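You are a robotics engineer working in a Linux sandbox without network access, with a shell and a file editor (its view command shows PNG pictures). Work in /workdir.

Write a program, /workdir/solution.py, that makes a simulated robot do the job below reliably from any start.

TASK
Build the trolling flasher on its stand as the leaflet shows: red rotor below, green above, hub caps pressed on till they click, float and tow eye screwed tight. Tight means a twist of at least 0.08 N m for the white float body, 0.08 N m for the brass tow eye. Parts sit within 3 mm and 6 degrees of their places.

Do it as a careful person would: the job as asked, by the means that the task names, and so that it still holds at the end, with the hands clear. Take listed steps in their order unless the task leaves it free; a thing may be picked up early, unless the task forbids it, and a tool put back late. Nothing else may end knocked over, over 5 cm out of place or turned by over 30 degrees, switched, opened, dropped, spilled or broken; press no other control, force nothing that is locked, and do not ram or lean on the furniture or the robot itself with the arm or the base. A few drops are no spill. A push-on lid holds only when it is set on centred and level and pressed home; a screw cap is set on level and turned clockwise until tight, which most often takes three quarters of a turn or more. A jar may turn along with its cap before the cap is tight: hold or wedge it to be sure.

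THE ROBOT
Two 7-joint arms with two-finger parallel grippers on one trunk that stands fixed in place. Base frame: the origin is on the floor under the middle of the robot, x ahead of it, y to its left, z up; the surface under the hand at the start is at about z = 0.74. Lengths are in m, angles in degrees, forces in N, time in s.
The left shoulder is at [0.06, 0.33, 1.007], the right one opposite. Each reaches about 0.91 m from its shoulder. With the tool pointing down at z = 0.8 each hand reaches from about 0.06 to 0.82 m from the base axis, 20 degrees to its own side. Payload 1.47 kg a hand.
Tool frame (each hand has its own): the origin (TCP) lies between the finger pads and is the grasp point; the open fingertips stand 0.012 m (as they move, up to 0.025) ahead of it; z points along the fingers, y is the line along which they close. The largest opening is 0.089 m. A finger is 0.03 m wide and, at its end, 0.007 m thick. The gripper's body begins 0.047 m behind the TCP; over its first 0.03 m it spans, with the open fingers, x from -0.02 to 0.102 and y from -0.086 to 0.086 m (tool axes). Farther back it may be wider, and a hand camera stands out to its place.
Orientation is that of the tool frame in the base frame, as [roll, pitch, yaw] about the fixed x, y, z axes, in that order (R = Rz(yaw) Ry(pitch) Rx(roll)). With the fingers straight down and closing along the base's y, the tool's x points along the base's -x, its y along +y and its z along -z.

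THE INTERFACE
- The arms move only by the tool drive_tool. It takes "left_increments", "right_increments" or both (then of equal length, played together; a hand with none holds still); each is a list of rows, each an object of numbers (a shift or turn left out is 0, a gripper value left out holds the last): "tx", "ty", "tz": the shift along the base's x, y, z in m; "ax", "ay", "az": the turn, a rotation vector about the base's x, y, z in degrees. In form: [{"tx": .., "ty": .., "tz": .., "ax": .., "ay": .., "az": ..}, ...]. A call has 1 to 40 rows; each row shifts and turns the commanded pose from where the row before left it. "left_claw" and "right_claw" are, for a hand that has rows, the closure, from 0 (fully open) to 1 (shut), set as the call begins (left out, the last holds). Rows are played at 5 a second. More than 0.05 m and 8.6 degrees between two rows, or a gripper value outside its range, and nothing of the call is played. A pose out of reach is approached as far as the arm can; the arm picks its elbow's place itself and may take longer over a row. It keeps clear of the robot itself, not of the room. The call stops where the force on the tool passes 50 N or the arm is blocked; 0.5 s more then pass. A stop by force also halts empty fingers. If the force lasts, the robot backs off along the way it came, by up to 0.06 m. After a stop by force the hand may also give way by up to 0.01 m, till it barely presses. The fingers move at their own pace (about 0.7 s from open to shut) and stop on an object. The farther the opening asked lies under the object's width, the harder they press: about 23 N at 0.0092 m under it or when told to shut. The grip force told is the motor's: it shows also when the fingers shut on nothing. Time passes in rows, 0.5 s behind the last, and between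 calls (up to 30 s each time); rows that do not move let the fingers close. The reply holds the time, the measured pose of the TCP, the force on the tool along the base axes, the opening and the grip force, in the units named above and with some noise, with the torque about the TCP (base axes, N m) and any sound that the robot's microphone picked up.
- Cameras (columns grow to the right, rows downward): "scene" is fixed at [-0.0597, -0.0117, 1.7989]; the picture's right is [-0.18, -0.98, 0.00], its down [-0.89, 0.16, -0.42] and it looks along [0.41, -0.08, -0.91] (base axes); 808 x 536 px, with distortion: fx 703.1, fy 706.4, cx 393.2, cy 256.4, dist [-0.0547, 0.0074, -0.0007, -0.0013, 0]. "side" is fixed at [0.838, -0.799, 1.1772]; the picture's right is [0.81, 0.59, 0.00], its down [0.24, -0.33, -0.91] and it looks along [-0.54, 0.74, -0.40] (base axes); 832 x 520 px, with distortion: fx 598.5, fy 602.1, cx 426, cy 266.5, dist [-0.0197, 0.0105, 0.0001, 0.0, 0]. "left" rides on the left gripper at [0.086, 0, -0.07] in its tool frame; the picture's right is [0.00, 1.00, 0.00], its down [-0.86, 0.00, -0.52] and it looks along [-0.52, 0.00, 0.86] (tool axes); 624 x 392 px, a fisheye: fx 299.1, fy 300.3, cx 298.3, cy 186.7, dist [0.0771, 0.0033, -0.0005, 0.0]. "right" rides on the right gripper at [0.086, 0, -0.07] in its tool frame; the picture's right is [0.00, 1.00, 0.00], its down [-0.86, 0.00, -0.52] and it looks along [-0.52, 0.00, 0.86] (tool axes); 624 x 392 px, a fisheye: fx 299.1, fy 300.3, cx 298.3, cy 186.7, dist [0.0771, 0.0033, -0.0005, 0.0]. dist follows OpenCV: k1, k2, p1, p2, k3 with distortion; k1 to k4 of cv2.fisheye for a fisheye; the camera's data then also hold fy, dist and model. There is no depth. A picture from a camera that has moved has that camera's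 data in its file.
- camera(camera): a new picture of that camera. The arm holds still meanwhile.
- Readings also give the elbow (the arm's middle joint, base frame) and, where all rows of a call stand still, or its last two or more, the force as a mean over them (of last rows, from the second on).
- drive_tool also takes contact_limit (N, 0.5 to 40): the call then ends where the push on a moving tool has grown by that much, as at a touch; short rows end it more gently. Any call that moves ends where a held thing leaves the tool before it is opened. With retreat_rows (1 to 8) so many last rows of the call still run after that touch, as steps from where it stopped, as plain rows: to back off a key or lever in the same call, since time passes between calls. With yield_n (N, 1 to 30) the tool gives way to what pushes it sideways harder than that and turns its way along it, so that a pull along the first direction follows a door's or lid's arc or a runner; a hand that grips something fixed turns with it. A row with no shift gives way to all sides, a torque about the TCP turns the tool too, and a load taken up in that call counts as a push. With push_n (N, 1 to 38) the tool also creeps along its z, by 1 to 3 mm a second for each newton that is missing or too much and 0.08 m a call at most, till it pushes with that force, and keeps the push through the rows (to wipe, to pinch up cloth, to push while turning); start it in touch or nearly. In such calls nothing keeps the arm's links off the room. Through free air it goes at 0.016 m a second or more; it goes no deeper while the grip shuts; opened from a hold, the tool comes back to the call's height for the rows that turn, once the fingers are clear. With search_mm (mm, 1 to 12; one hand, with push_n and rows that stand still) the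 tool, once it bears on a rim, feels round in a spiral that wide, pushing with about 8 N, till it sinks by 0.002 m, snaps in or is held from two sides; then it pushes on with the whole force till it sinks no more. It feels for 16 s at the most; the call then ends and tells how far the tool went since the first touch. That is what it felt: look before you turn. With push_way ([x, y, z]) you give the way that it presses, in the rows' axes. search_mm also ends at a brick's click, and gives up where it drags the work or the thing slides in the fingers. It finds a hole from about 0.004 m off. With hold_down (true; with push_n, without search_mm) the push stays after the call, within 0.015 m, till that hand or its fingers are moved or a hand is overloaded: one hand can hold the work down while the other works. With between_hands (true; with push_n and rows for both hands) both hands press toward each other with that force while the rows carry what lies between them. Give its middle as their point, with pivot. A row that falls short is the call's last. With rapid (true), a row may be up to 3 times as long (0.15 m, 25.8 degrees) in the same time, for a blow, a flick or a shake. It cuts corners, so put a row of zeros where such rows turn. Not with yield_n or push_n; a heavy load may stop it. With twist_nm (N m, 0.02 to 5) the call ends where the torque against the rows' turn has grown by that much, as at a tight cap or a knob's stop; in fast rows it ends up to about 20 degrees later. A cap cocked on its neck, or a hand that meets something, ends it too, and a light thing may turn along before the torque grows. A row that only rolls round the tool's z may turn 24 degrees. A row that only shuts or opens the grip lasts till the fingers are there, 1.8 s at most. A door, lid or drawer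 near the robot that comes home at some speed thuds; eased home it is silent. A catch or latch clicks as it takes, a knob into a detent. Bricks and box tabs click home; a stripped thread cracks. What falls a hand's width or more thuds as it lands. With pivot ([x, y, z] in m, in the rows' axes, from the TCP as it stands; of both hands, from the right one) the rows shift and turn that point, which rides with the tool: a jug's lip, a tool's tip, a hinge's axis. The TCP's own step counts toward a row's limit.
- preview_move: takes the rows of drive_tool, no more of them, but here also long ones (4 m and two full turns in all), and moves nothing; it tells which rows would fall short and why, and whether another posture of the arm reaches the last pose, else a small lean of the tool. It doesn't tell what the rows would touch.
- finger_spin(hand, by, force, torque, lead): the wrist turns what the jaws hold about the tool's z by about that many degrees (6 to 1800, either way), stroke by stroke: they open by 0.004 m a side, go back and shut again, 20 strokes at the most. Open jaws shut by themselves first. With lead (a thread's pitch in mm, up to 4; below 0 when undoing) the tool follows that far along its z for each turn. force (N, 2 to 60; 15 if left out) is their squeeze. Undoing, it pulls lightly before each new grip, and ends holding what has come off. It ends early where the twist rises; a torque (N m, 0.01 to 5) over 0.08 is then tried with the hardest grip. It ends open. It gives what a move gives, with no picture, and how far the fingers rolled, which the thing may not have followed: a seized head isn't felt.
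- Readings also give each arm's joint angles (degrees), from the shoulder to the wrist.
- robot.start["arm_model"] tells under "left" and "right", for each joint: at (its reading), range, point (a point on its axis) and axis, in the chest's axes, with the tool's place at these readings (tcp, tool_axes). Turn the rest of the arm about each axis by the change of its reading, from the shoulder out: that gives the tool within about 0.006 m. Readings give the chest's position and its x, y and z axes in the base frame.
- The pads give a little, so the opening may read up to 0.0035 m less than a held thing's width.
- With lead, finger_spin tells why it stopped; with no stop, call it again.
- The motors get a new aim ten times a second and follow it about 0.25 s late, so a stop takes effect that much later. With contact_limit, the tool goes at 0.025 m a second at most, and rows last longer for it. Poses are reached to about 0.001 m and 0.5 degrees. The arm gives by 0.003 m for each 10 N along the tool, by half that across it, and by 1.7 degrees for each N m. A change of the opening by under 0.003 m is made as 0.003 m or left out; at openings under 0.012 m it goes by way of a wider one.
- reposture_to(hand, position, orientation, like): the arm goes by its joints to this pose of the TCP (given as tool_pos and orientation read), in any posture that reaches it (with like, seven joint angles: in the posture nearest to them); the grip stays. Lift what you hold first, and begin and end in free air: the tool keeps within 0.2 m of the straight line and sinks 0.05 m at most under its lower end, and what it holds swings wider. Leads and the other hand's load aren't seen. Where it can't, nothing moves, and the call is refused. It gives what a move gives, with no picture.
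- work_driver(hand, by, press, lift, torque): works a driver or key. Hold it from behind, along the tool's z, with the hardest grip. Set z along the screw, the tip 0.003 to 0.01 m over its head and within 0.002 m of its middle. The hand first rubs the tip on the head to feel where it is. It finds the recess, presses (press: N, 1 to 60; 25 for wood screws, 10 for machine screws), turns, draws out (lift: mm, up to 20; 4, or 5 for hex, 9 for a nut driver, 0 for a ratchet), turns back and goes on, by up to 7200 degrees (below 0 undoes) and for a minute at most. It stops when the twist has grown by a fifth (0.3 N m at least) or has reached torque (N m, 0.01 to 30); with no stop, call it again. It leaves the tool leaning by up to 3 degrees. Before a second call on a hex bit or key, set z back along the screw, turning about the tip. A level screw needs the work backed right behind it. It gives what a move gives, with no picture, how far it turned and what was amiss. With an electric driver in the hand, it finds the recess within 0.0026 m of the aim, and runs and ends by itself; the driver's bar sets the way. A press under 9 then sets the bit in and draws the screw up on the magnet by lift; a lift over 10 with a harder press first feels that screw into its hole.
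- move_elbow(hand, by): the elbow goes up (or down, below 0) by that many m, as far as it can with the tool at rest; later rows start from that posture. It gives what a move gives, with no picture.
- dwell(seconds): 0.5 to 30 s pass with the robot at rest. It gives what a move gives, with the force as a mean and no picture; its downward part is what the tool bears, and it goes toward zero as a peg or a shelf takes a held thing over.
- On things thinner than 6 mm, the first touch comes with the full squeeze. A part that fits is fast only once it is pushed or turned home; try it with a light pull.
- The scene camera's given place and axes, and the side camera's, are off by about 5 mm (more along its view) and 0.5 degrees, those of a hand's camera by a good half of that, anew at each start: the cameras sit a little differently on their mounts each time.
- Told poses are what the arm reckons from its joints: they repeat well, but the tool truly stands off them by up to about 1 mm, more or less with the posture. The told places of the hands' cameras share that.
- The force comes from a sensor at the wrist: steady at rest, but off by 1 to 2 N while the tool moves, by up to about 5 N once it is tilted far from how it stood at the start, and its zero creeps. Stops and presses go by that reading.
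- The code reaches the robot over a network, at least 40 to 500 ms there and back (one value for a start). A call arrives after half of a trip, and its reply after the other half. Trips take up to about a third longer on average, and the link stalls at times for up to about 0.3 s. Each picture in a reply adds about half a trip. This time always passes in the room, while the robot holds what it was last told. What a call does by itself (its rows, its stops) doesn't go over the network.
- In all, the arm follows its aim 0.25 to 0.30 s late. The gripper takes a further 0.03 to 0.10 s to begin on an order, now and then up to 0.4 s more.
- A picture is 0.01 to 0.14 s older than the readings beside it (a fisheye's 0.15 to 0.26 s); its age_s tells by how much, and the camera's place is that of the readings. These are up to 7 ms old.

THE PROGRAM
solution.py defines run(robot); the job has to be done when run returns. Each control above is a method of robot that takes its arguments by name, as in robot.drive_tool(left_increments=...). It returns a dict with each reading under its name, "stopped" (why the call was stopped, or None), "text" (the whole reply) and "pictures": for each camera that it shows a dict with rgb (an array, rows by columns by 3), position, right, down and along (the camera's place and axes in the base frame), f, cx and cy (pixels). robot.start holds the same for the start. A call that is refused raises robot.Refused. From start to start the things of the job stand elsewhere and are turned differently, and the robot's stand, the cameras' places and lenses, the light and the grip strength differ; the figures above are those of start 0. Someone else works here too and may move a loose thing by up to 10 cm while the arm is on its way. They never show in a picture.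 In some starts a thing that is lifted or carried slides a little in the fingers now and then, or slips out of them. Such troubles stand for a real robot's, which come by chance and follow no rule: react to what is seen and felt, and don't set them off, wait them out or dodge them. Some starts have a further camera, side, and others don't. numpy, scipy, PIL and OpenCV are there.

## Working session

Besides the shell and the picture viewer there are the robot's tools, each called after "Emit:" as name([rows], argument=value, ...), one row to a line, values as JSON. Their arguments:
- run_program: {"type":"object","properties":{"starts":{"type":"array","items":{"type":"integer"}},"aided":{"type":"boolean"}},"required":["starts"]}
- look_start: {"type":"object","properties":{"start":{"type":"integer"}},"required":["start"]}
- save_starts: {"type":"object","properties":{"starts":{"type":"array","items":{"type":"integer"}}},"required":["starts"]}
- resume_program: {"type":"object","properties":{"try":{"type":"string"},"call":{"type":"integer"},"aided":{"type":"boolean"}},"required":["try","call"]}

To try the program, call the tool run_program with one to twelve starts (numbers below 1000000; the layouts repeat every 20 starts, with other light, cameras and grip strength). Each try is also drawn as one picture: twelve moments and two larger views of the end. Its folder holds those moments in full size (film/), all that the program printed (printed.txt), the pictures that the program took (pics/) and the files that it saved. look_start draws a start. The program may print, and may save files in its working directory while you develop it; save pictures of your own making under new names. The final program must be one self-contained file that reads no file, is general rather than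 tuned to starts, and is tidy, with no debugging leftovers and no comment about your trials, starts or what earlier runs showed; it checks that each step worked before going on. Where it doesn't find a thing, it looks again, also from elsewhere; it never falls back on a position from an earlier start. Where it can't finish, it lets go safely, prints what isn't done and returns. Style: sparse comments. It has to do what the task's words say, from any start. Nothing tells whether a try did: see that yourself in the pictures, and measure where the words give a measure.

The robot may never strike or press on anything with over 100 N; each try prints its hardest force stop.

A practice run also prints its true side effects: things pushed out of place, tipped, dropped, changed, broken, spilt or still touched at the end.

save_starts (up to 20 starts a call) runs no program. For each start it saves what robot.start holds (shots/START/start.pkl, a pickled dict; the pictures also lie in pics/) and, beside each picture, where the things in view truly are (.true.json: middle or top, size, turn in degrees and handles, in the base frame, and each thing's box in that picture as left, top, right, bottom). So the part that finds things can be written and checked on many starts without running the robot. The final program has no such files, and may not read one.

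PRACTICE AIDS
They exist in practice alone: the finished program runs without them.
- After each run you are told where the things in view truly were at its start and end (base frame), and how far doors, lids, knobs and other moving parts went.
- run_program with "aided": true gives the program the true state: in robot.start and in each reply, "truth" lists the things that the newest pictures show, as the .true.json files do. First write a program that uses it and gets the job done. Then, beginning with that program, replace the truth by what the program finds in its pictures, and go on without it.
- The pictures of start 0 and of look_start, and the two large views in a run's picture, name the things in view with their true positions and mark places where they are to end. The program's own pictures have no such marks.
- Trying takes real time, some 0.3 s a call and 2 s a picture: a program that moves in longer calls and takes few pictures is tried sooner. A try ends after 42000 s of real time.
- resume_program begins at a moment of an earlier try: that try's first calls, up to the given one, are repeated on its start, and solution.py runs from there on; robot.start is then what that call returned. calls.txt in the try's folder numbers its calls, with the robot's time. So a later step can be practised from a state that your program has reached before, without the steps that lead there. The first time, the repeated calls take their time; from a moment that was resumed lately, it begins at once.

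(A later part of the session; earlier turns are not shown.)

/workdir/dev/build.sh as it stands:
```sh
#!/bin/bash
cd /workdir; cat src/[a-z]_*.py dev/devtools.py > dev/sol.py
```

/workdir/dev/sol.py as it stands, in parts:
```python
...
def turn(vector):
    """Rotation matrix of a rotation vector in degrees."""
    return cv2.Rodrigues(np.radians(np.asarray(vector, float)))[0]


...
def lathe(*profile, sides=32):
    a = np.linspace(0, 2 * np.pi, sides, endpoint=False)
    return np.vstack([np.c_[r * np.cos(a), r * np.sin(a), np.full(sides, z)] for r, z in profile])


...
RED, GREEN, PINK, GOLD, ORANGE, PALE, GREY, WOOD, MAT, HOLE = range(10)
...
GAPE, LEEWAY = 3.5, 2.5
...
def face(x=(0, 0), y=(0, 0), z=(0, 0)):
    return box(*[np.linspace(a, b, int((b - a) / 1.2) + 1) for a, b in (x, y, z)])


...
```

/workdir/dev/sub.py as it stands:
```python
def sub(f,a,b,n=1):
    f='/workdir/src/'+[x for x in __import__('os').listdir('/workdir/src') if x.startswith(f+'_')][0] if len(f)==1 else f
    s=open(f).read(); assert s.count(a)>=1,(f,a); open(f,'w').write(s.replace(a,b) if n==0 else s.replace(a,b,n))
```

```bash
cd /workdir && export OMP_NUM_THREADS=1 && cat > tmp/ed.py <<'EOF'
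import sys; sys.path.insert(0,'dev')
from sub import sub
sub('j',"GAPE, LEEWAY = 3.5, 2.5","GAPE, LEEWAY = 2.5, 2.5")
sub('j',"""                *[(turn(Z * a) @ X, 14, face(z=(0, 7.5)), 2, 0.5) for a in (0, 45, 90, 135)]]""",
"""                (X, 26, face(y=(-2, 2), z=(13, 19)), 3, 1), (Z, 29.7, face(x=(-6, 6), y=(-2, 2), z=(14.85, 14.85)), 3, 1.2),
                *[(turn(Z * a) @ X, 14, face(z=(0, 7.5)), 1.5, 0.5) for a in range(0, 180, 30)]]""")
sub('c',"(lathe((7, 0), (7, 8)), GOLD), (plate, GOLD)], holes)","(lathe((7, 0), (7, 8)), GOLD), (plate, GOLD)], holes + [(lathe((2.4, 0), sides=12), -Z)])")
EOF
python tmp/ed.py; dev/build.sh; python tmp/p2.py 0 1 2 3 4 5 6 7 8 9 11 12 13 14 15 17 18 19
```

```text
0 tilt 103 roll 0 z 0.757 l:{26.0: (66), 14.0: (30)} r:{26.0: (50), 14.0: (28)} plan c6.7 w26.0 q2.4 lean 13 ho True 2s
1 tilt 82 roll 40 z 0.750 l:{29.7: (28)} r:{29.7: (28)}  1s
2 tilt 103 roll 0 z 0.745 l:{26.0: (136), 14.0: (26)} r:{26.0: (158), 14.0: (36)} plan c5.2 w14.0 q2.4 lean 2 ho True 2s
3 tilt 103 roll 0 z 0.757 l:{26.0: (16)} r:{26.0: (44)}  1s
4 tilt 103 roll 0 z 0.757 l:{26.0: (40), 14.0: (13)} r:{26.0: (94), 14.0: (42)} plan c5.3 w14.0 q2.4 lean 2 ho True 1s
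5 tilt 99 roll 3 z 0.758 l:{26.0: (52), 29.7: (42)} r:{26.0: (34), 29.7: (58)}  1s
6 tilt 99 roll 7 z 0.746 l:{26.0: (32), 29.7: (44), 14.0: (12)} r:{26.0: (11), 29.7: (6), 14.0: (2)} plan c6.0 w14.0 q2.4 lean 11 ho True 1s
7 tilt 103 roll -0 z 0.757 l:{26.0: (96), 14.0: (24)} r:{26.0: (114), 14.0: (26)} plan c4.9 w14.0 q2.4 lean 2 ho True 2s
8 tilt 114 roll 48 z 0.756 l:{4.0: (12), 29.7: (60), 14.0: (158)} r:{4.0: (14), 29.7: (32), 14.0: (166)} plan c4.4 w14.0 q1.7 lean 11 ho True 3s
9 tilt 92 roll 0 z 0.755 l:{26.0: (22), 14.0: (46)} r:{26.0: (26), 14.0: (62)} plan c5.6 w14.0 q2.3 lean 30 ho True 1s
11 tilt 84 roll -39 z 0.749 l:{29.7: (28)} r:{29.7: (22)}  1s
12 tilt 103 roll 0 z 0.757 l:{26.0: (128)} r:{26.0: (140)} plan c6.1 w26.0 q2.2 lean 2 ho True 2s
13 tilt 100 roll 0 z 0.745 l:{} r:{}  0s
14 tilt 102 roll 1 z 0.758 l:{26.0: (86), 29.7: (30), 14.0: (12)} r:{26.0: (214), 29.7: (28), 14.0: (40)} plan c5.3 w26.0 q2.5 lean 3 ho True 2s
15 tilt 103 roll 0 z 0.757 l:{26.0: (152), 14.0: (76)} r:{26.0: (54), 14.0: (44)} plan c4.8 w14.0 q2.4 lean 13 ho True 3s
17 tilt 67 roll -25 z 0.754 l:{26.0: (26), 29.7: (42)} r:{26.0: (16), 29.7: (46)}  1s
18 tilt 81 roll -34 z 0.750 l:{29.7: (36)} r:{29.7: (32)}  1s
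19 tilt 102 roll -1 z 0.758 l:{26.0: (156), 14.0: (24)} r:{26.0: (164), 14.0: (30)} plan c4.8 w14.0 q2.3 lean 12 ho True 2s
12102 {26.0: 1556, 4.0: 2448, 29.7: 2500, 14.0: 5598} 4
```

```bash
cd /workdir; wc -l src/*; ls dev tmp runs
```

```text
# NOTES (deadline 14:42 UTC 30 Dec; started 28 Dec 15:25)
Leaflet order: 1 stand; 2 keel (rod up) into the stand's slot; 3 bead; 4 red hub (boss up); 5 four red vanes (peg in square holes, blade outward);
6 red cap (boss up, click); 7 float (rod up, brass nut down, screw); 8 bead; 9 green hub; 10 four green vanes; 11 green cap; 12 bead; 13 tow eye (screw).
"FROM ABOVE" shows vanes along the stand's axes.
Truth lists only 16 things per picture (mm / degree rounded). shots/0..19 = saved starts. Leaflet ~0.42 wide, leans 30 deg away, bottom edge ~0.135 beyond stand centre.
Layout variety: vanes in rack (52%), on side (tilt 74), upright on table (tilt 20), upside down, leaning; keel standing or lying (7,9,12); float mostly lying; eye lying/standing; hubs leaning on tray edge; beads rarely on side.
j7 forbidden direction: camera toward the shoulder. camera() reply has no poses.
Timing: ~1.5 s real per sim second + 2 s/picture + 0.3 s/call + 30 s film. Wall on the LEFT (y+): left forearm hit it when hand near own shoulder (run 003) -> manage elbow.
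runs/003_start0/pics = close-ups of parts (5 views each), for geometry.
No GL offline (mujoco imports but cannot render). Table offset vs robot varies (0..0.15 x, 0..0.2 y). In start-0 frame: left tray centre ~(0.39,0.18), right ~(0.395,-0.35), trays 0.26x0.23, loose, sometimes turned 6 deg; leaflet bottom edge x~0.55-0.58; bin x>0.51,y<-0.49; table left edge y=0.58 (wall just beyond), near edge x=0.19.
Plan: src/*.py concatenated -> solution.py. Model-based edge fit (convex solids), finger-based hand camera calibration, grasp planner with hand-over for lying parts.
## Measured dims (mm)
vane (origin peg axis at block underside): block x -7.5..11,y+-6,z 0..11; peg +-4, 10 long, chamfer; blade centre z5.5, pitch red +30 / green -30 about x, tip 82, half width 15.3
hub r28 h11.5, boss r7.5 to 24, holes centre r17 half 4.1, bore r2.8; cap r23.5 h2, boss r8.7 to 10; bead r7.5 h12 (chamfers)
keel 36x12x32, rod r2.5 to 87; float nut r8 h7.4, r15 z15..35, band 21..29, r7 at 44, rod to 111; eye nut r7 h8, plate +-13 (~4 thick) to 30, hole r3.6 at 21.5
stand plate 120x120x14, block 56x30 to 33, slot 37x13; tray 235x265x12, rack x 18.5..43, y+-122.7, top 24 (tray frame); small pins on trays
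dev/dims.py = dimension fitter; dev/util.py = crop/ortho/save helpers; dev/build.sh concatenates src -> dev/sol.py
   105 src/a_geom.py
    93 src/b_shape.py
    91 src/c_parts.py
   208 src/d_view.py
    65 src/e_fit.py
   246 src/f_find.py
   137 src/g_room.py
    98 src/h_arm.py
   256 src/i_hand.py
   288 src/j_plan.py
    58 src/k_tower.py
   403 src/l_job.py
  2048 total
dev:
base.py
build.sh
devtools.py
dims.py
e1.py
e2.py
e3.py
e4.py
e5.py
e6.py
logwrap.py
mk.sh
mock.py
mont.py
sol.py
sub.py
util.py

runs:
002_start0
003_start0
004_start12
004_start5
005_start0
005_start1
005_start2
005_start3
005_start4
005_start5
005_start6
005_start7
005_start8
005_start9
006_start10
006_start11
006_start12
006_start13
006_start14
006_start15
006_start16
006_start17
006_start18
006_start19
007_start0
008_start0
009_start1
009_start3
009_start5
010_start2
010_start5
011_start2
011_start4
011_start5

tmp:
a.jpg
a.png
b.png
b1.py
b2.py
ba.py
ba003.pkl
c.png
c1.py
c2.py
c3.py
c4.py
c5.py
d1.py
d2.py
d3.py
d4.py
d5.py
d6.py
d7.py
ed.py
f1.py
g1.py
h1.py
k1.py
k2.py
k3.py
l1.py
l2.py
leaf.png
leaf.py
load.txt
m.jpg
m.py
m0.png
m1.txt
m12.png
m16.png
m2.txt
m4.png
m8.png
mock1
mock2
mock3
mock5
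mounts.pkl
o1
o2
p1.py
p2.py
samples.pkl
v1.py
v2.py
v3.py
v4.py
v5.py
v6.py
v7.py
v8.py
v9.py
world0.pkl
world1.pkl
world10.pkl
world11.pkl
world12.pkl
world13.pkl
world14.pkl
world15.pkl
world16.pkl
world17.pkl
world18.pkl
world19.pkl
world2.pkl
world3.pkl
world4.pkl
world5.pkl
world6.pkl
world7.pkl
world8.pkl
world9.pkl
x.py
y.py
```

```bash
cd /workdir; cat src/l_job.py
```

```text
# ----------------------------------------------------------------- the job

PARKS = [(0.42, 0.38, 0.97), (0.36, 0.45, 1.0), (0.3, 0.42, 1.08), (0.3, 0.6, 1.0), (0.15, 0.62, 1.08)]
IN_HAND = (3, 0.6, 3, 1.5, 8, 1.5)


def perch(x, y, z):
    return pointing_down(180, [x, y, z]) @ pose(turn(Y * 15))


def landmarks(shape, T):
    return apply(T, shape.cloud[::len(shape.cloud) // 30 + 1])


class Job:
    def __init__(self, robot):
        self.rig = Rig(robot)
        self.hands = list(self.rig.hands.values())
        self.room, self.tower, self.loose, self.surveys = None, Tower(None), [], 0

    def bodies(self, but=None):
        return bodies_of(thing for thing in self.loose + self.tower.parts if thing is not but)

    def space(self, hand=None, but=None):
        return Space(self.room, self.bodies(but), [hand.other.stance()] if hand else [])

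    # Moving about

    def follow(self, hand, goal):
        legs = self.space(hand).route(hand, goal)
        for T, q in legs or ():
            if q is None:
                hand.glide(T)
            else:
                hand.reposture(T, q)
        return legs is not None

    def park(self, hand, stances=()):
        """Takes the hand out of the way of these stances of the other arm."""
        for x, y, z in PARKS:
            goal = perch(x, y * hand.side, z)
            q = hand.chain.posture(goal)
            if q is not None and Space(self.room, self.bodies(), stances).clearance(hand.stance(goal, q), 0.03) > 0.025:
                if gap(hand.T, goal)[0] < 0.01 or self.follow(hand, goal):
                    return

    def get_to(self, hand, goal):
        """Takes the hand to the goal if there is a way. The other makes way if it has to and holds nothing."""
        q = hand.chain.posture(goal)
        if q is None:
            return False
        there = hand.stance(goal, q)
        roomy = hand.other.held or Space(self.room, [], [hand.other.stance()]).from_others(there, 0.02) > 0.015
        if roomy and self.follow(hand, goal):
            return True
        if not hand.other.held:
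            note('making way for', hand.name)
            self.park(hand.other, [there])
            if self.follow(hand, goal):
                return True
        note('by way of the park', hand.name)
        self.park(hand, [hand.other.stance()])
        return self.follow(hand, goal)

    def travel(self, hand, goal):
        if not self.get_to(hand, goal):
            raise Setback(f'the {hand.name} hand has no free way')

    def open_up(self, hand):
        if hand.opening < OPEN - 2:
            for rise in (0, 0.02, 0.04, 0.07):
                T = shifted(hand.T, Z * rise)
                if self.space(hand).clearance(hand.stance(T, opening=OPEN), 0.005) > 0.004:
                    break
            if rise:
                self.travel(hand, T)
            hand.jaws(OPEN)

    # Looking

    def look_at(self, hand, points, bodies, others=None, **wishes):
        """Takes the hand to where its camera shows the points."""
        self.open_up(hand)
        space = Space(self.room, self.bodies(), [] if others is None else others)
        banned = []
        while len(banned) < 6:
            goal = plan_look(hand, points, space, bodies + self.room.fixtures, banned, **wishes)
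            if goal is None:
                break
            if self.follow(hand, goal) if hand.other.held else self.get_to(hand, goal):
                return
            note('viewpoint out of reach')
            banned.append(goal)
        raise Setback('there is no place to look from')

    def view(self, hand, but=None):
        view = hand.look()
        view.blockers = self.room.fixtures + self.bodies(but)
        for shape, T in self.bodies(but) + [(STAND, self.room.stand)]:
            view.claim(shape, T)
        return view

    def scene(self):
        picture = self.rig.robot.camera(camera='scene')['pictures']['scene']
        return View(picture, colour_cast([picture['rgb']]))

    def find_trays(self):
        views = []
        for x, y in ((0.42, 0.38), (0.48, 0.27), (0.35, 0.22)):
            for hand in self.hands:
                goal = perch(x, y * hand.side, 0.97)
                hand.reposture(goal, hand.chain.posture(goal))
                views += hand.tune([hand.look()])
            ground = Ground(views + [self.scene()])
            if len(ground.trays()) == 2:
                self.room = self.tower.room = Room(ground)
                self.room.trays = [(TRAY, T) for T in ground.trays()]
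                return
        raise Setback('the trays are not to be seen')

    def survey(self):
        """Looks over the whole table for the trays, the stand and the parts that are still loose."""
        if self.room is None:
            self.find_trays()
        views, spread = [], 1 + 0.25 * (self.surveys % 3)
        self.surveys += 1
        for hand, (_, tray) in zip(self.hands, self.room.trays):
            self.open_up(hand)
            own = []
            for x, y in ((-0.06, -0.15), (0.03, -0.15), (0.03, 0), (-0.06, 0), (-0.06, 0.15), (0.03, 0.15)):
                for z in (0.94, 0.98, 1.02):
                    goal = perch(*(tray[:2, 3] + spread * np.array([x, y * hand.side])), z)
                    q = hand.chain.posture(goal)
                    if q is not None and self.space().clearance(hand.stance(goal, q), 0.02) > 0.015:
                        self.travel(hand, goal)
                        own.append(hand.look())
                        break
            views += hand.tune(own) if self.surveys == 1 else own
        ground = Ground(views + [self.scene()])
        trays, stand = ground.trays(), ground.stand()
        if len(trays) < 2 or stand is None and self.room.stand is None:
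            raise Setback('the trays or the stand are not to be seen')
        if self.room.stand is None:
            self.room = self.tower.room = Room(ground)
            self.room.stand = fit_flat(STAND, stand, views, (0, 90))[1]
        self.room.fit_trays(trays, views)
        for view in views:
            view.blockers = self.room.fixtures + bodies_of(self.tower.parts)
            for shape, T in [(STAND, self.room.stand)] + bodies_of(self.tower.parts):
                view.claim(shape, T)
        missing = [name for name, _ in STEPS[len(self.tower.parts):]]
        things = sorted(find_things([KINDS[name] for name in set(missing)], views, self.room), key=lambda t: -t.merit)
        self.loose = things
        note('survey', self.room.stand[:2, 3], heading(self.room.stand[:3, 0]), [(t.kind.name, (t.core * 1000).round().astype(int).tolist(), round(angle(t.T[:3, 2], Z)), round(t.merit)) for t in things])

    def examine(self, thing):
        """Measures a loose part from close by, and returns the views."""
        hand = self.hands[int(thing.core[1] < self.room.stand[1, 3])]
        views = []
        for _ in range(2):
            side = views[0].eye - thing.core if views else None
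            self.look_at(hand, landmarks(thing.shape, thing.T), self.bodies(thing), side=side, apart_by=45, rise=55)
            views.append(self.view(hand, thing))
        found = identify([thing.kind], thing.core, views, self.room, thing)
        note('examined', thing.kind.name, found.lie, found.merit, 'moved', (found.core - thing.core) / MM, 'tilt', angle(thing.T[:3, 2], Z), angle(found.T[:3, 2], Z), judge(found.shape, found.T, views)[1:3])
        show('examine ' + thing.kind.name, views, [(found.shape, found.T)], apply(found.T, found.shape.middle), max(0.025, found.shape.radius * 1.2))
        if found.merit < 60:
            self.loose.remove(thing)
            raise Setback(f'the {thing.kind.name} is not where it was')
        thing.T, thing.lie = found.T, found.lie
        return views

    def measure_grip(self, hand, views):
        """Fits the held part to the views."""
        shape, T = hand.held.shape, hand.T @ hand.grip
        pads = apply(inv(hand.grip), Z * 0.018)
        fit, offsets = refine(shape, T, views, (8, 4, 3, 2, 2), IN_HAND, hand.T[:3, :3], 0.25, pads)
        _, colours, edges, _ = judge(shape, fit, views, offsets)
        note('grip', hand.name, (apply(inv(hand.T) @ fit, pads) - Z * 0.018) / MM, turn_of(inv(hand.T) @ fit @ inv(hand.grip)), 'judge', colours, edges, 'opening', hand.opening)
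        hand.grip = inv(hand.T) @ unspun(hand.held, fit, T)
        return colours > 0.7 and edges > 0.3

    # Taking a part

    def grasp(self, hand, kind, g, goal):
        """Goes in from the standoff and shuts the fingers on the part."""
        grasps = grasps_of(kind)
        width, start = grasps.width[g], backed(goal, (goal[:3, 3] - hand.T[:3, 3]) @ goal[:3, 2])
        hand.drive([start], width + 2 * GAPE, rest=1)
        stopped = hand.drive(line(hand.T, goal, 0.005), contact_limit=5)
        note('at grasp', (hand.T[:3, 3] - goal[:3, 3]) @ goal[:3, :3] / MM, hand.force)
        if not stopped:
            hand.close_in(goal, 0.8 * MM)
        if gap(hand.T, goal)[0] < 2.5 * MM:
            hand.jaws(0)
            note('shut', hand.opening, 'of', width, hand.force, self.rig.reply[hand.name + '_grasp_force'])
            if -3.6 < hand.opening - width < 1.5:
                hand.held, hand.grip, hand.width, hand.sets = kind, inv(grasps.T[g]), width, grasps.sets[g]
                return
            hand.jaws(max(width, hand.opening) + 2 * GAPE)
        hand.glide(start)
        raise Setback(f'the fingers missed the {kind.name}')

    def stand_off(self, hand, goal, width, but=None):
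        """Takes the hand to the start of its way in, with the fingers as wide as there is room for."""
        goal = backed(goal, STANDOFF)
        q = hand.chain.posture(goal)
        if q is None:
            raise Setback(f'the {hand.name} arm does not reach')
        space = Space(self.room, self.bodies(), [hand.other.stance()] if hand.other.held else [])
        opening = next((o for o in (OPEN, 65, 45) if o > width + 2 * GAPE
                        and space.clearance(hand.stance(goal, q, o), 0.008) > 0.007), width + 2 * GAPE)
        if opening < hand.opening - 2:
            hand.jaws(opening)
        self.travel(hand, goal)

    def fetch(self, ends):
        kind = self.tower.wanted
        grasps = grasps_of(kind)
        for thing in [thing for thing in self.loose if thing.kind is kind]:
            views = self.examine(thing)
            places, space = twins(kind, thing.T), self.space(but=thing)
            plan = plan_pick({hand: Holds(hand, grasps, places, space, False) for hand in self.hands}, ends)
            if plan:
                break
            note('no plan')
        else:
            self.survey()
            raise Setback(f'there is no {kind.name} to be had')
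        _, hand, g, place, _ = plan
        goal = place @ grasps.T[g]
        note('plan', plan[0], hand.name, 'width', grasps.width[g], 'q', grasps.cost[g], 'lean', angle(goal[:3, 2], -Z), 'hand over', plan[4])
        self.stand_off(hand, goal, grasps.width[g])
        views = [self.view(hand, thing)] + views
        T, offsets = refine(kind.shape, thing.T, views, (5, 3, 2, 2), SLACKS[thing.lie], play=0.8)
        T = unspun(kind, shifted(T, offsets[0]), thing.T)
        note('last look', (apply(T, kind.core) - thing.core) / MM, gap(T, thing.T)[1], judge(kind.shape, T, views[:1])[1:3])
        if judge(kind.shape, T, views[:1])[1] < 0.7:
            show('gone', views, [(kind.shape, T)], thing.core)
            raise Setback(f'the {kind.name} has been moved')
        self.grasp(hand, kind, g, T @ inv(thing.T) @ goal)
        self.loose.remove(thing)
        hand.glide(shifted(hand.T, Z * LIFT))
        self.check_grip(hand)
        return hand

    def check_grip(self, hand):
        view = hand.look()
        good = self.measure_grip(hand, [view])
        show('held ' + hand.held.name, [view], [(hand.held.shape, hand.T @ hand.grip), gripper(hand.T, hand.opening + 0.8)[0]], apply(hand.T, Z * 0.02), 0.04)

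    def hand_over(self, giver, ends):
        taker, kind = giver.other, giver.held
        grasps = grasps_of(kind)
        found = taking_over(inv(giver.grip), giver.width, ends[taker])
        place = found and plan_meeting(giver, grasps.T[found[1]], grasps.width[found[1]], self.space())
        if place is None:
            raise Setback(f'the {kind.name} cannot be handed over')
        g = found[1]
        note('hand over', found[0], 'width', grasps.width[g], 'q', grasps.cost[g], 'at', place[:3, 3])
        self.travel(giver, place @ inv(giver.grip))
        self.stand_off(taker, giver.T @ giver.grip @ grasps.T[g], grasps.width[g])
        views = [taker.look(), giver.look()]
        held = giver.T @ giver.grip
        pads = apply(inv(giver.grip), Z * 0.018)
        T, offsets = refine(kind.shape, held, views, (8, 4, 3, 2, 2), IN_HAND, giver.T[:3, :3], 0.8, pads)
        T = unspun(kind, shifted(T, offsets[0]), held)
        note('seen by taker', (T[:3, 3] - held[:3, 3]) / MM, gap(T, held)[1], judge(kind.shape, T, views[:1])[1:3])
        show('hand over', views, [(kind.shape, T)], apply(T, kind.core), 0.04)
        self.grasp(taker, kind, g, T @ grasps.T[g])
        giver.held = None
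        giver.jaws(giver.width + 2 * LEEWAY)
        giver.glide(backed(giver.T, STANDOFF))
        self.check_grip(taker)
        return taker

    # Setting it on

    def seat_for(self, hand):
        """The seat on which the hand can set its part as it holds it, or None."""
        grasp = Grasps([(inv(hand.grip), hand.width, 0, True, 0)])
        found = hand.sets and Holds(hand, grasp, self.tower.seats(), self.space(), True).exact(0)
        return found[1] if found else None

    def sight(self, views, seat, part, known=None):
        """Finds the tower in the views, and lines them up with the first. Returns how far off its model is."""
        F = pose(None, [*self.room.stand[:2, 3], seat[2, 3] + self.tower.entry()])
        shape, rest = self.tower.landmark(F)
        for view in views:
            view.blockers = rest + [part]
        T, offsets = refine(shape, F if known is None else known @ F, views, (10, 5, 3, 2, 2) if known is None else (5, 3, 2, 2),
                            (4, 4, 1, 1, 1, 8) if known is None else (1.5, 1.5, 0.5, 1, 1, 8), play=1.0, pivot=np.zeros(3))
        note('sight', (T[:3, 3] + offsets[0] - F[:3, 3]) / MM, turn_of(T), 'apart', (offsets[1] - offsets[0]) / MM, judge(shape, T, views, offsets)[1:3])
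        T = shifted(T, offsets[0])
        for view, offset in zip(views, offsets):
            view.T, view.blockers = shifted(view.T, offsets[0] - offset), rest + [(shape, T)]
        return T @ inv(F)

    def aim(self, hand, seat, known=None):
        """Measures the held part and its seat against each other, and returns the seat as it is seen."""
        views = [hand.look(), hand.other.look()]
        seat = self.sight(views, seat, (hand.held.shape, hand.T @ hand.grip), known) @ seat
        self.measure_grip(hand, views)
        show('aim ' + hand.held.name, views, [(hand.held.shape, hand.T @ hand.grip), views[0].blockers[-1]], apply(seat, Z * (self.tower.entry() + 0.008)), 0.035, 360)
        return seat

    def set_on(self, hand, nominal):
        kind, entry, seat = hand.held, self.tower.entry(), nominal

        def above(height):
            return shifted(seat, seat[:3, 2] * height) @ inv(hand.grip)

        def miss():
            return apply(inv(seat) @ hand.T, hand.grip[:3, 3])

        self.travel(hand, above(entry + 0.022))
        mouth = apply(seat, Z * entry)
        stances = [hand.stance(above(h), opening=hand.width + 2 * LEEWAY) for h in np.linspace(0, entry + 0.035, 3 + int(entry / 0.02))]
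        self.look_at(hand.other, mouth + box((-0.005, 0.005), (-0.005, 0.005), (0, 0.004, 0.009)),
                     bodies_of(self.tower.parts) + gripper(above(entry + 0.004), hand.width), stances,
                     side=apply(hand.T, MOUNT[:3, 3]) - mouth, rise=30)
        seat = self.aim(hand, nominal)
        hand.glide(above(entry + 0.005))
        seat = self.aim(hand, nominal, seat @ inv(nominal))
        hand.close_in(above(entry + 0.003))
        note('before descent', miss() / MM, 'entry', entry / MM, 'lean', angle(hand.T[:3, 2], -Z))
        stopped = hand.drive(line(hand.T, above(max(entry - 0.007, 0)), 0.0015), contact_limit=6)
        note('entered', miss() / MM, hand.force)
        for _ in range(2):
            if not stopped:
                hand.drive(line(hand.T, shifted(hand.T, -seat[:3, 2] * (miss()[2] + 0.002)), 0.003), contact_limit=6)
            note('down', miss() / MM, hand.force)
            if miss()[2] < (0.007 if kind.sort in ('float', 'eye') else 0.004 if kind.sort == 'cap' else 0.002):
                break
            hand.drive([], rest=2, push_n=6, search_mm=2, push_way=(-seat[:3, 2]).tolist())
            note('searched', miss() / MM, hand.force, self.rig.reply['stopped'], self.rig.reply['text'].split('chest axes')[-1][60:400])
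            stopped = None
        if kind.sort == 'cap':
            hand.drive(line(hand.T, shifted(hand.T, -seat[:3, 2] * 0.014), 0.001), contact_limit=35)
            note('pressed', miss() / MM, hand.force, self.rig.reply['text'].split('chest axes')[-1][60:400], list(self.rig.reply)[19:])
        if kind.sort in ('float', 'eye'):
            self.park(hand.other)
            hand.drive([turned(hand.T, turn(seat[:3, 2] * -12 * k), seat[:3, 3]) for k in range(1, 9)], push_n=3, twist_nm=0.1)
            note('turned', miss() / MM, hand.force, hand.moment)
            hand.held = None
            for _ in range(2):
                hand.call('finger_spin', hand=hand.name, by=720, force=25, torque=0.12, lead=1)
                note('spun', miss() / MM, hand.force, hand.moment, self.rig.reply['stopped'], self.rig.reply['text'].split('chest axes')[-1][60:600])
        hand.held = None
        hand.jaws(hand.width + 2 * LEEWAY)
        hand.glide(shifted(hand.T, seat[:3, 2] * 0.035))
        if kind.sort in ('float', 'eye'):
            self.look_at(hand.other, landmarks(kind.shape, seat), bodies_of(self.tower.parts), [hand.stance()], rise=25)
        self.confirm(hand, kind, nominal, seat)

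    def confirm(self, hand, kind, nominal, seat):
        views = [hand.look(), hand.other.look()]
        D = self.sight(views, nominal, (kind.shape, seat), seat @ inv(nominal))
        seat = D @ nominal
        T = refine(kind.shape, seat, views, (8, 4, 3, 2, 2), (2, 2, 4, 4, 4, 6 if kind.sort != 'eye' else 90), play=0.25, pivot=np.zeros(3))[0]
        note('placed', kind.name, (inv(seat) @ T)[:3, 3] / MM, turn_of(inv(seat) @ T), judge(kind.shape, T, views)[1:3])
        show('placed ' + kind.name, views, [(kind.shape, T), views[0].blockers[-1]], apply(seat, Z * 0.01), 0.04, 360)
        centre = np.r_[self.room.stand[:2, 3], nominal[2, 3]]
        part = Thing(kind, nominal)
        self.tower.parts.append(part)
        if kind.sort == 'vane':
            self.tower.move(turned(np.eye(4), turn(Z * heading(D[:3, 0])), centre), self.tower.head())
        shift = pose(None, (apply(D, centre) - centre) * [1, 1, 0])
        self.tower.move(shift, self.tower.parts)
        self.room.stand = shift @ self.room.stand

    def add_part(self):
        grasps = grasps_of(self.tower.wanted)
        ends = {hand: Holds(hand, grasps, self.tower.seats(), self.space(), True) for hand in self.hands}
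        hand = next((hand for hand in self.hands if hand.held), None) or self.fetch(ends)
        seat = self.seat_for(hand)
        if seat is None:
            hand = self.hand_over(hand, ends)
            seat = self.seat_for(hand)
        if seat is None:
            raise Setback(f'the {hand.held.name} cannot be set on as it is held')
        self.set_on(hand, seat)

    def build(self):
        setbacks = 0
        while len(self.tower.parts) < len(STEPS) and setbacks < 3:
            try:
                if not self.loose and not any(hand.held for hand in self.hands):
                    self.survey()
                checkpoint(self)
                self.add_part()
                setbacks = 0
            except Setback as setback:
                note('SETBACK', setback)
                setbacks += 1
        for hand in self.hands:
            self.park(hand)
        print('built', len(self.tower.parts))


def run(robot):
    resumed(Job, robot).build()
```

```bash
cd /workdir; cat src/i_hand.py; cat src/k_tower.py
```

```text
OPEN = 88.9
STILL = [{}]


class Setback(Exception):
    """Something went wrong that another attempt may mend."""


def line(A, B, step, degrees=6.0):
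    far, turned_by = gap(A, B)
    count = max(1, math.ceil(max(far / step, turned_by / degrees) - 1e-6))
    return [between(A, B, (k + 1) / count) for k in range(count)]


def backed(T, distance):
    return shifted(T, -distance * T[:3, 2])


class Hand:
    """One arm with its gripper and camera. Openings are in mm."""

    def __init__(self, rig, name, chain):
        self.rig, self.name, self.chain = rig, name, chain
        self.side = 1 if name == 'left' else -1
        self.mount, self.cast, self.bias = MOUNT, 0.0, np.zeros(3)
        self.held = self.grip = self.width = self.sets = None

    def read(self, reply):
        R = Rotation.from_euler('xyz', reply[self.name + '_orientation'], degrees=True).as_matrix()
        self.told = pose(R, reply[self.name + '_tool_pos'])
        self.q = np.array(reply[self.name + '_joint angles'])
        self.opening = reply[self.name + '_opening'] / MM
        self.force = np.array(reply[self.name + '_wrist_force'])
        self.moment = np.array(reply[self.name + '_moment'])

    @property
    def T(self):
        """The tool's pose, as its camera's data have it."""
        return shifted(self.told, self.bias)

    @property
    def other(self):
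        return self.rig.hands[OTHER[self.name]]

    @property
    def load(self):
        """The held part, as a list of (shape, pose in the tool frame)."""
        return [(self.held.shape, self.grip)] if self.held else []

    def stance(self, T=None, q=None, opening=None):
        return Stance(self.chain, self.T if T is None else T, self.q if q is None else q,
                      self.opening if opening is None else opening, self.load)

    def call(self, name, **arguments):
        reply = self.rig.call(name, **arguments)
        for hand in (self, self.other):
            if hand.held and (hand.opening < hand.width - 4.5 or hand is self and 'left the' in (reply['stopped'] or '')):
                kind, hand.held = hand.held, None
                raise Setback(f'the {kind.name} slipped out of the fingers')
        return reply

    def drive(self, poses, opening=None, rest=0, **options):
        """Goes through the poses. Returns why it was stopped, if it was."""
        poses = [self.T, *poses]
        rows = [dict(zip(('tx', 'ty', 'tz', 'ax', 'ay', 'az'), np.r_[B[:3, 3] - A[:3, 3], turn_of(B @ inv(A))].tolist()))
                for A, B in itertools.pairwise(poses)] + STILL * rest
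        if opening is not None:
            options[self.name + '_claw'] = float(np.clip(1 - opening / OPEN, 0, 1))
        for k in range(0, len(rows), 40):
            stopped = self.call('drive_tool', **{self.name + '_increments': rows[k:k + 40]}, **options)['stopped']
            if stopped: note('stopped', self.name, stopped[:150], self.force)
            if stopped:
                return stopped
        return None

    def glide(self, goal, opening=None):
        """A straight move through free air."""
        if self.drive(line(self.T, goal, 0.025, 8), opening) or gap(self.T, goal)[0] > 0.006:
            raise Setback(f'the {self.name} arm was held up')

    def close_in(self, goal, within=0.45 * MM, free=None):
        """Corrects the small errors that the joints leave, except along the direction `free`."""
        for _ in range(4):
            miss = goal[:3, 3] - self.T[:3, 3]
            if norm(miss if free is None else np.cross(miss, free)) < within and gap(self.T, goal)[1] < 0.6:
                return
            self.drive([between(self.T, goal, 0.85)])

    def jaws(self, opening):
        self.drive([], opening, rest=1)

    def reposture(self, T, q):
        """Goes to the posture by the joints. Where the robot declines, rows take it along the same way."""
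        angles = Rotation.from_matrix(T[:3, :3]).as_euler('xyz', degrees=True).tolist()
        for share in (0.25, 0.33, 0.5, 1):
            try:
                stopped = self.call('reposture_to', hand=self.name, position=(T[:3, 3] - self.bias).tolist(),
                                    orientation=angles, like=q.tolist())['stopped']
                break
            except self.rig.robot.Refused:
                note('reposture refused', share, self.q, q)
                steps = np.linspace(self.q, self.q + share * (q - self.q), 8)
                poses = self.chain.forward(steps)[0]
                poses[:, :3, 3] += self.T[:3, 3] - poses[0, :3, 3]
                stopped = self.drive([S for A, B in itertools.pairwise(poses) for S in line(A, B, 0.025, 7)])
                if stopped:
                    break
        if np.abs(self.q - q).max() > 12: note('posture off', self.q, q)
        if stopped or gap(self.T, T)[0] > 0.01:
            raise Setback(f'the {self.name} arm was held up')

    def look(self):
        view = View(self.rig.robot.camera(camera=self.name)['pictures'][self.name], self.cast)
        view.tool = view.T @ inv(MOUNT)
        self.bias = view.tool[:3, 3] - self.told[:3, 3]
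        view.T = view.tool @ self.mount
        view.hands = gripper(view.tool, self.opening + 0.8)[:2] + gripper(self.other.T, self.other.opening + 0.8)
        return view

    def tune(self, views):
        """Learns the camera's place and colours from some of its views with open fingers, and corrects these."""
        self.mount, self.cast = calibrate(views, self.opening + 0.8), colour_cast([view.rgb for view in views])
        for view in views:
            view.T, view.cast = view.tool @ self.mount, self.cast
        return views


class Rig:
    def __init__(self, robot):
        self.robot, start = robot, robot.start
        chest = pose(Rotation.from_matrix(np.array(start['chest axes']).T).as_matrix(), start['chest position'])
        self.hands = {name: Hand(self, name, Chain(start['arm_model'][name], chest)) for name in HANDS}
        for hand in self.hands.values():
            hand.read(start)

    def call(self, name, **arguments):
        self.reply = reply = getattr(self.robot, name)(**arguments)
        for hand in self.hands.values():
            hand.read(reply)
        return reply


# --------------------------------------------------------- keeping clear

# Straight moves by which a hand gets into free air: back along its fingers, out to its own side, and up.
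WAYS_OUT = np.array([(0, 0, 0), (0, 0, 3), (4, 0, 0), (0, 0, 7), (9, 0, 0), (0, 7, 2), (0, 0, 12), (8, 0, 8), (3, 13, 5),
                     (0, 0, 18)]) / 100
BALL_SIDES = unit([[0, 0, -1], [0.87, 0, -0.5], [0, 1, -0.1], [0.7, 0.7, -0.2], [0, -1, -0.3]])


def apart(these, those, reach):
    """Least distance between two lists of (shape, pose), up to `reach`."""
    if not those:
        return reach
    middles, radii = np.array([apply(T, s.middle) for s, T in those]), np.array([s.radius for s, _ in those])
    for shape, T in these:
        back = inv(T)
        outside = np.linalg.norm(np.maximum(np.abs(apply(back, middles) - shape.middle) - shape.half, 0), axis=1)
        for k in np.flatnonzero(outside < radii + reach):
            other, S = those[k][0], back @ those[k][1]
            reach = other.nearest(apply(inv(S), shape.vertices), shape.nearest(apply(S, other.cloud), reach))
    return reach


class Stance:
    """The room that an arm takes up, with its gripper and what that holds."""

    def __init__(self, chain, T, q, opening, load=()):
        self.bodies = gripper(T, opening) + [(shape, T @ grip) for shape, grip in load]
        self.balls = chain.balls(q)


class Space:
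    """What a hand has to keep clear of: the room, some bodies, and stances of the other arm."""

    def __init__(self, room, bodies, others=()):
        self.room, self.bodies, self.others = room, bodies, others

    def of_points(self, points, reach=0.004):
        flat = points.reshape(-1, 3)
        d, low, high = self.room.distance(flat), flat.min(0), flat.max(0)
        for shape, T in self.bodies:
            middle = apply(T, shape.middle)
            if norm(middle - np.clip(middle, low, high)) < shape.radius + reach:
                local = apply(inv(T), flat)
                near = (np.abs(local - shape.middle) < shape.half + reach).all(1)
                d[near] = np.minimum(d[near], shape.distance(local[near]))
        return d.reshape(points.shape[:-1])

    def of_bodies(self, bodies, reach):
        for shape, T in bodies:
            reach = min(reach, self.room.distance(apply(T, shape.cloud)).min())
        return apart(bodies, self.bodies, reach) if reach > -MM else reach

    def of_arms(self, stance, reach):
        points = stance.balls[ARM_BALLS, None] + (BALL_RADII[ARM_BALLS, None, None] + 0.01) * BALL_SIDES
        reach = min(reach, self.room.above(points).min())
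        for other in self.others:
            gaps = np.linalg.norm(stance.balls[:, None] - other.balls, axis=2) - BALL_RADII[:, None] - BALL_RADII
            reach = min(reach, gaps[ARM_BALLS[:, None] | ARM_BALLS].min())
        return reach

    def from_others(self, stance, reach):
        reach = self.of_arms(stance, reach)
        for other in self.others:
            reach = apart(stance.bodies, other.bodies, reach + 0.006) - 0.006 if reach > -MM else reach
        return reach

    def clearance(self, stance, reach=0.012):
        reach = self.from_others(stance, reach)
        return self.of_bodies(stance.bodies, reach) if reach > -MM else reach

    def route(self, hand, goal):
        """Legs to the goal: (pose, None) for a straight move, (pose, joint angles) for a move by the joints."""
        ends = hand.T, goal
        ways = np.array([[shifted(backed(T, back), [0, out * hand.side, up]) for back, out, up in WAYS_OUT] for T in ends])
        qs, costs = (a.reshape(2, len(WAYS_OUT), -1) for a in hand.chain.solve(ways.reshape(-1, 4, 4)))
        usable = np.isfinite(costs[..., 0]) & (np.abs(qs - qs[:, :1]).max(2) < 60)
        if not usable[1, 0]:
            return None
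        qs[0], usable[0, 0] = hand.q + qs[0] - qs[0, 0], True
        margins = [self.clearance(hand.stance(T, q)) for T, q in zip(ends, qs[:, 0])]
        if margins[1] < MM:
            return None

        def straight(P, Q, q, margin):
            return all(self.clearance(hand.stance(T, q)) > margin for T in line(P, Q, 0.012))

        @functools.cache
        def leads_out(end, k):
            return (self.clearance(hand.stance(ways[end, k], qs[end, k])) > 0.01
                    and straight(ends[end], ways[end, k], qs[end, k], min(margins[end], 0.005) - MM))

        def swung(qa, qb):
            count = int(np.abs((qb - qa) * [1, 1, 1, 1, 0.6, 0.6, 0.4]).max() / 2.5) + 3
            steps = np.linspace(qa, qb, count)
            poses = hand.chain.forward(steps)[0]
            points = poses[:, :3, 3]
            stray = np.linalg.norm(points - np.linspace(points[0], points[-1], count), axis=1).max()
            if stray > 0.18 or points[:, 2].min() < points[[0, -1], 2].min() - 0.04:
                return False
            order = np.argsort(np.arange(1, count - 1) * 0.618 % 1) + 1
            return all(self.clearance(hand.stance(poses[k], steps[k])) > 0.009 for k in order)

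        far, turned_by = gap(*ends)
        if far < 0.3 * MM and turned_by < 0.3:
            return []
        if (far < 0.08 and turned_by < 30 and np.abs(hand.q - qs[1, 0]).max() < 45
                and straight(*ends, qs[1, 0], min(margins) - 2 * MM)):
            return [(goal, None)]
        detours = np.where(usable, np.linalg.norm(WAYS_OUT, axis=1) + 0.06 * WAYS_OUT.any(1), np.inf)
        for a, b in sorted(itertools.product(*map(np.flatnonzero, usable)), key=lambda k: detours[0, k[0]] + detours[1, k[1]]):
            if leads_out(0, a) and leads_out(1, b) and swung(qs[0, a], qs[1, b]):
                return [(ways[0, a], None)] * bool(a) + [(ways[1, b], qs[1, b])] + [(goal, None)] * bool(b)
        return None


# --------------------------------------------------------------- the tower

# The leaflet's order, with the height (mm) of each part's seat above the table.
STEPS = [('keel', 16), ('bead', 48), ('red hub', 60), *[('red vane', 72)] * 4, ('red cap', 84), ('float', 94),
         ('bead', 138), ('green hub', 150), *[('green vane', 162)] * 4, ('green cap', 174), ('bead', 184), ('eye', 196)]
KEEL_ROD = Shape([(vertices / MM, colour) for vertices, colour in KEEL.solids[1:]])


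def bodies_of(things):
    return [(thing.shape, thing.T) for thing in things]


class Tower:
    """What has been built on the stand so far."""

    def __init__(self, room):
        self.room, self.parts = room, []

    @property
    def wanted(self):
        return KINDS[STEPS[len(self.parts)][0]]

    def last(self, *sorts):
        return next((part for part in reversed(self.parts) if part.kind.sort in sorts), None)

    def seats(self):
        """The poses in which the next part is at home."""
        if self.wanted.sort != 'vane':
            return twins(self.wanted, shifted(self.room.stand, Z * STEPS[len(self.parts)][1] * MM))[:24]
        holes = [T @ pose(None, [HOLE_RADIUS, 0, 0.012]) for T in twins(self.last('hub').kind, self.last('hub').T)]
        return np.array([T for T in holes if all(gap(T, part.T)[0] > 0.005 for part in self.parts)])

    def entry(self):
        """How far above its seat the next part begins to go in."""
        if self.wanted.sort in ('keel', 'vane'):
            return 0.016 if self.wanted.sort == 'keel' else 0.01
        shaft = self.last('keel', 'float')
        return apply(shaft.T, shaft.shape.vertices)[:, 2].max() - self.seats()[0, 2, 3]

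    def head(self):
        """The topmost parts that turn as one."""
        base = self.last('float') or self.last('hub') or self.last('keel')
        return self.parts[self.parts.index(base):] if base else []

    def landmark(self, F):
        """The shape, in the frame F, by which the next seat is found, and the bodies that only stand in the way."""
        head = self.head()
        if not head:
            return joined([(STAND, inv(F) @ self.room.stand)]), self.room.trays
        bodies = bodies_of(head) + [(KEEL_ROD, self.parts[0].T)] * (head[0].kind.sort == 'hub')
        rest = [part for part in self.parts[1:] if part not in head]
        return joined([(shape, inv(F) @ T) for shape, T in bodies]), bodies_of(rest) + [(STAND, self.room.stand)]

    def move(self, D, things):
        for thing in things:
            thing.T = D @ thing.T
```

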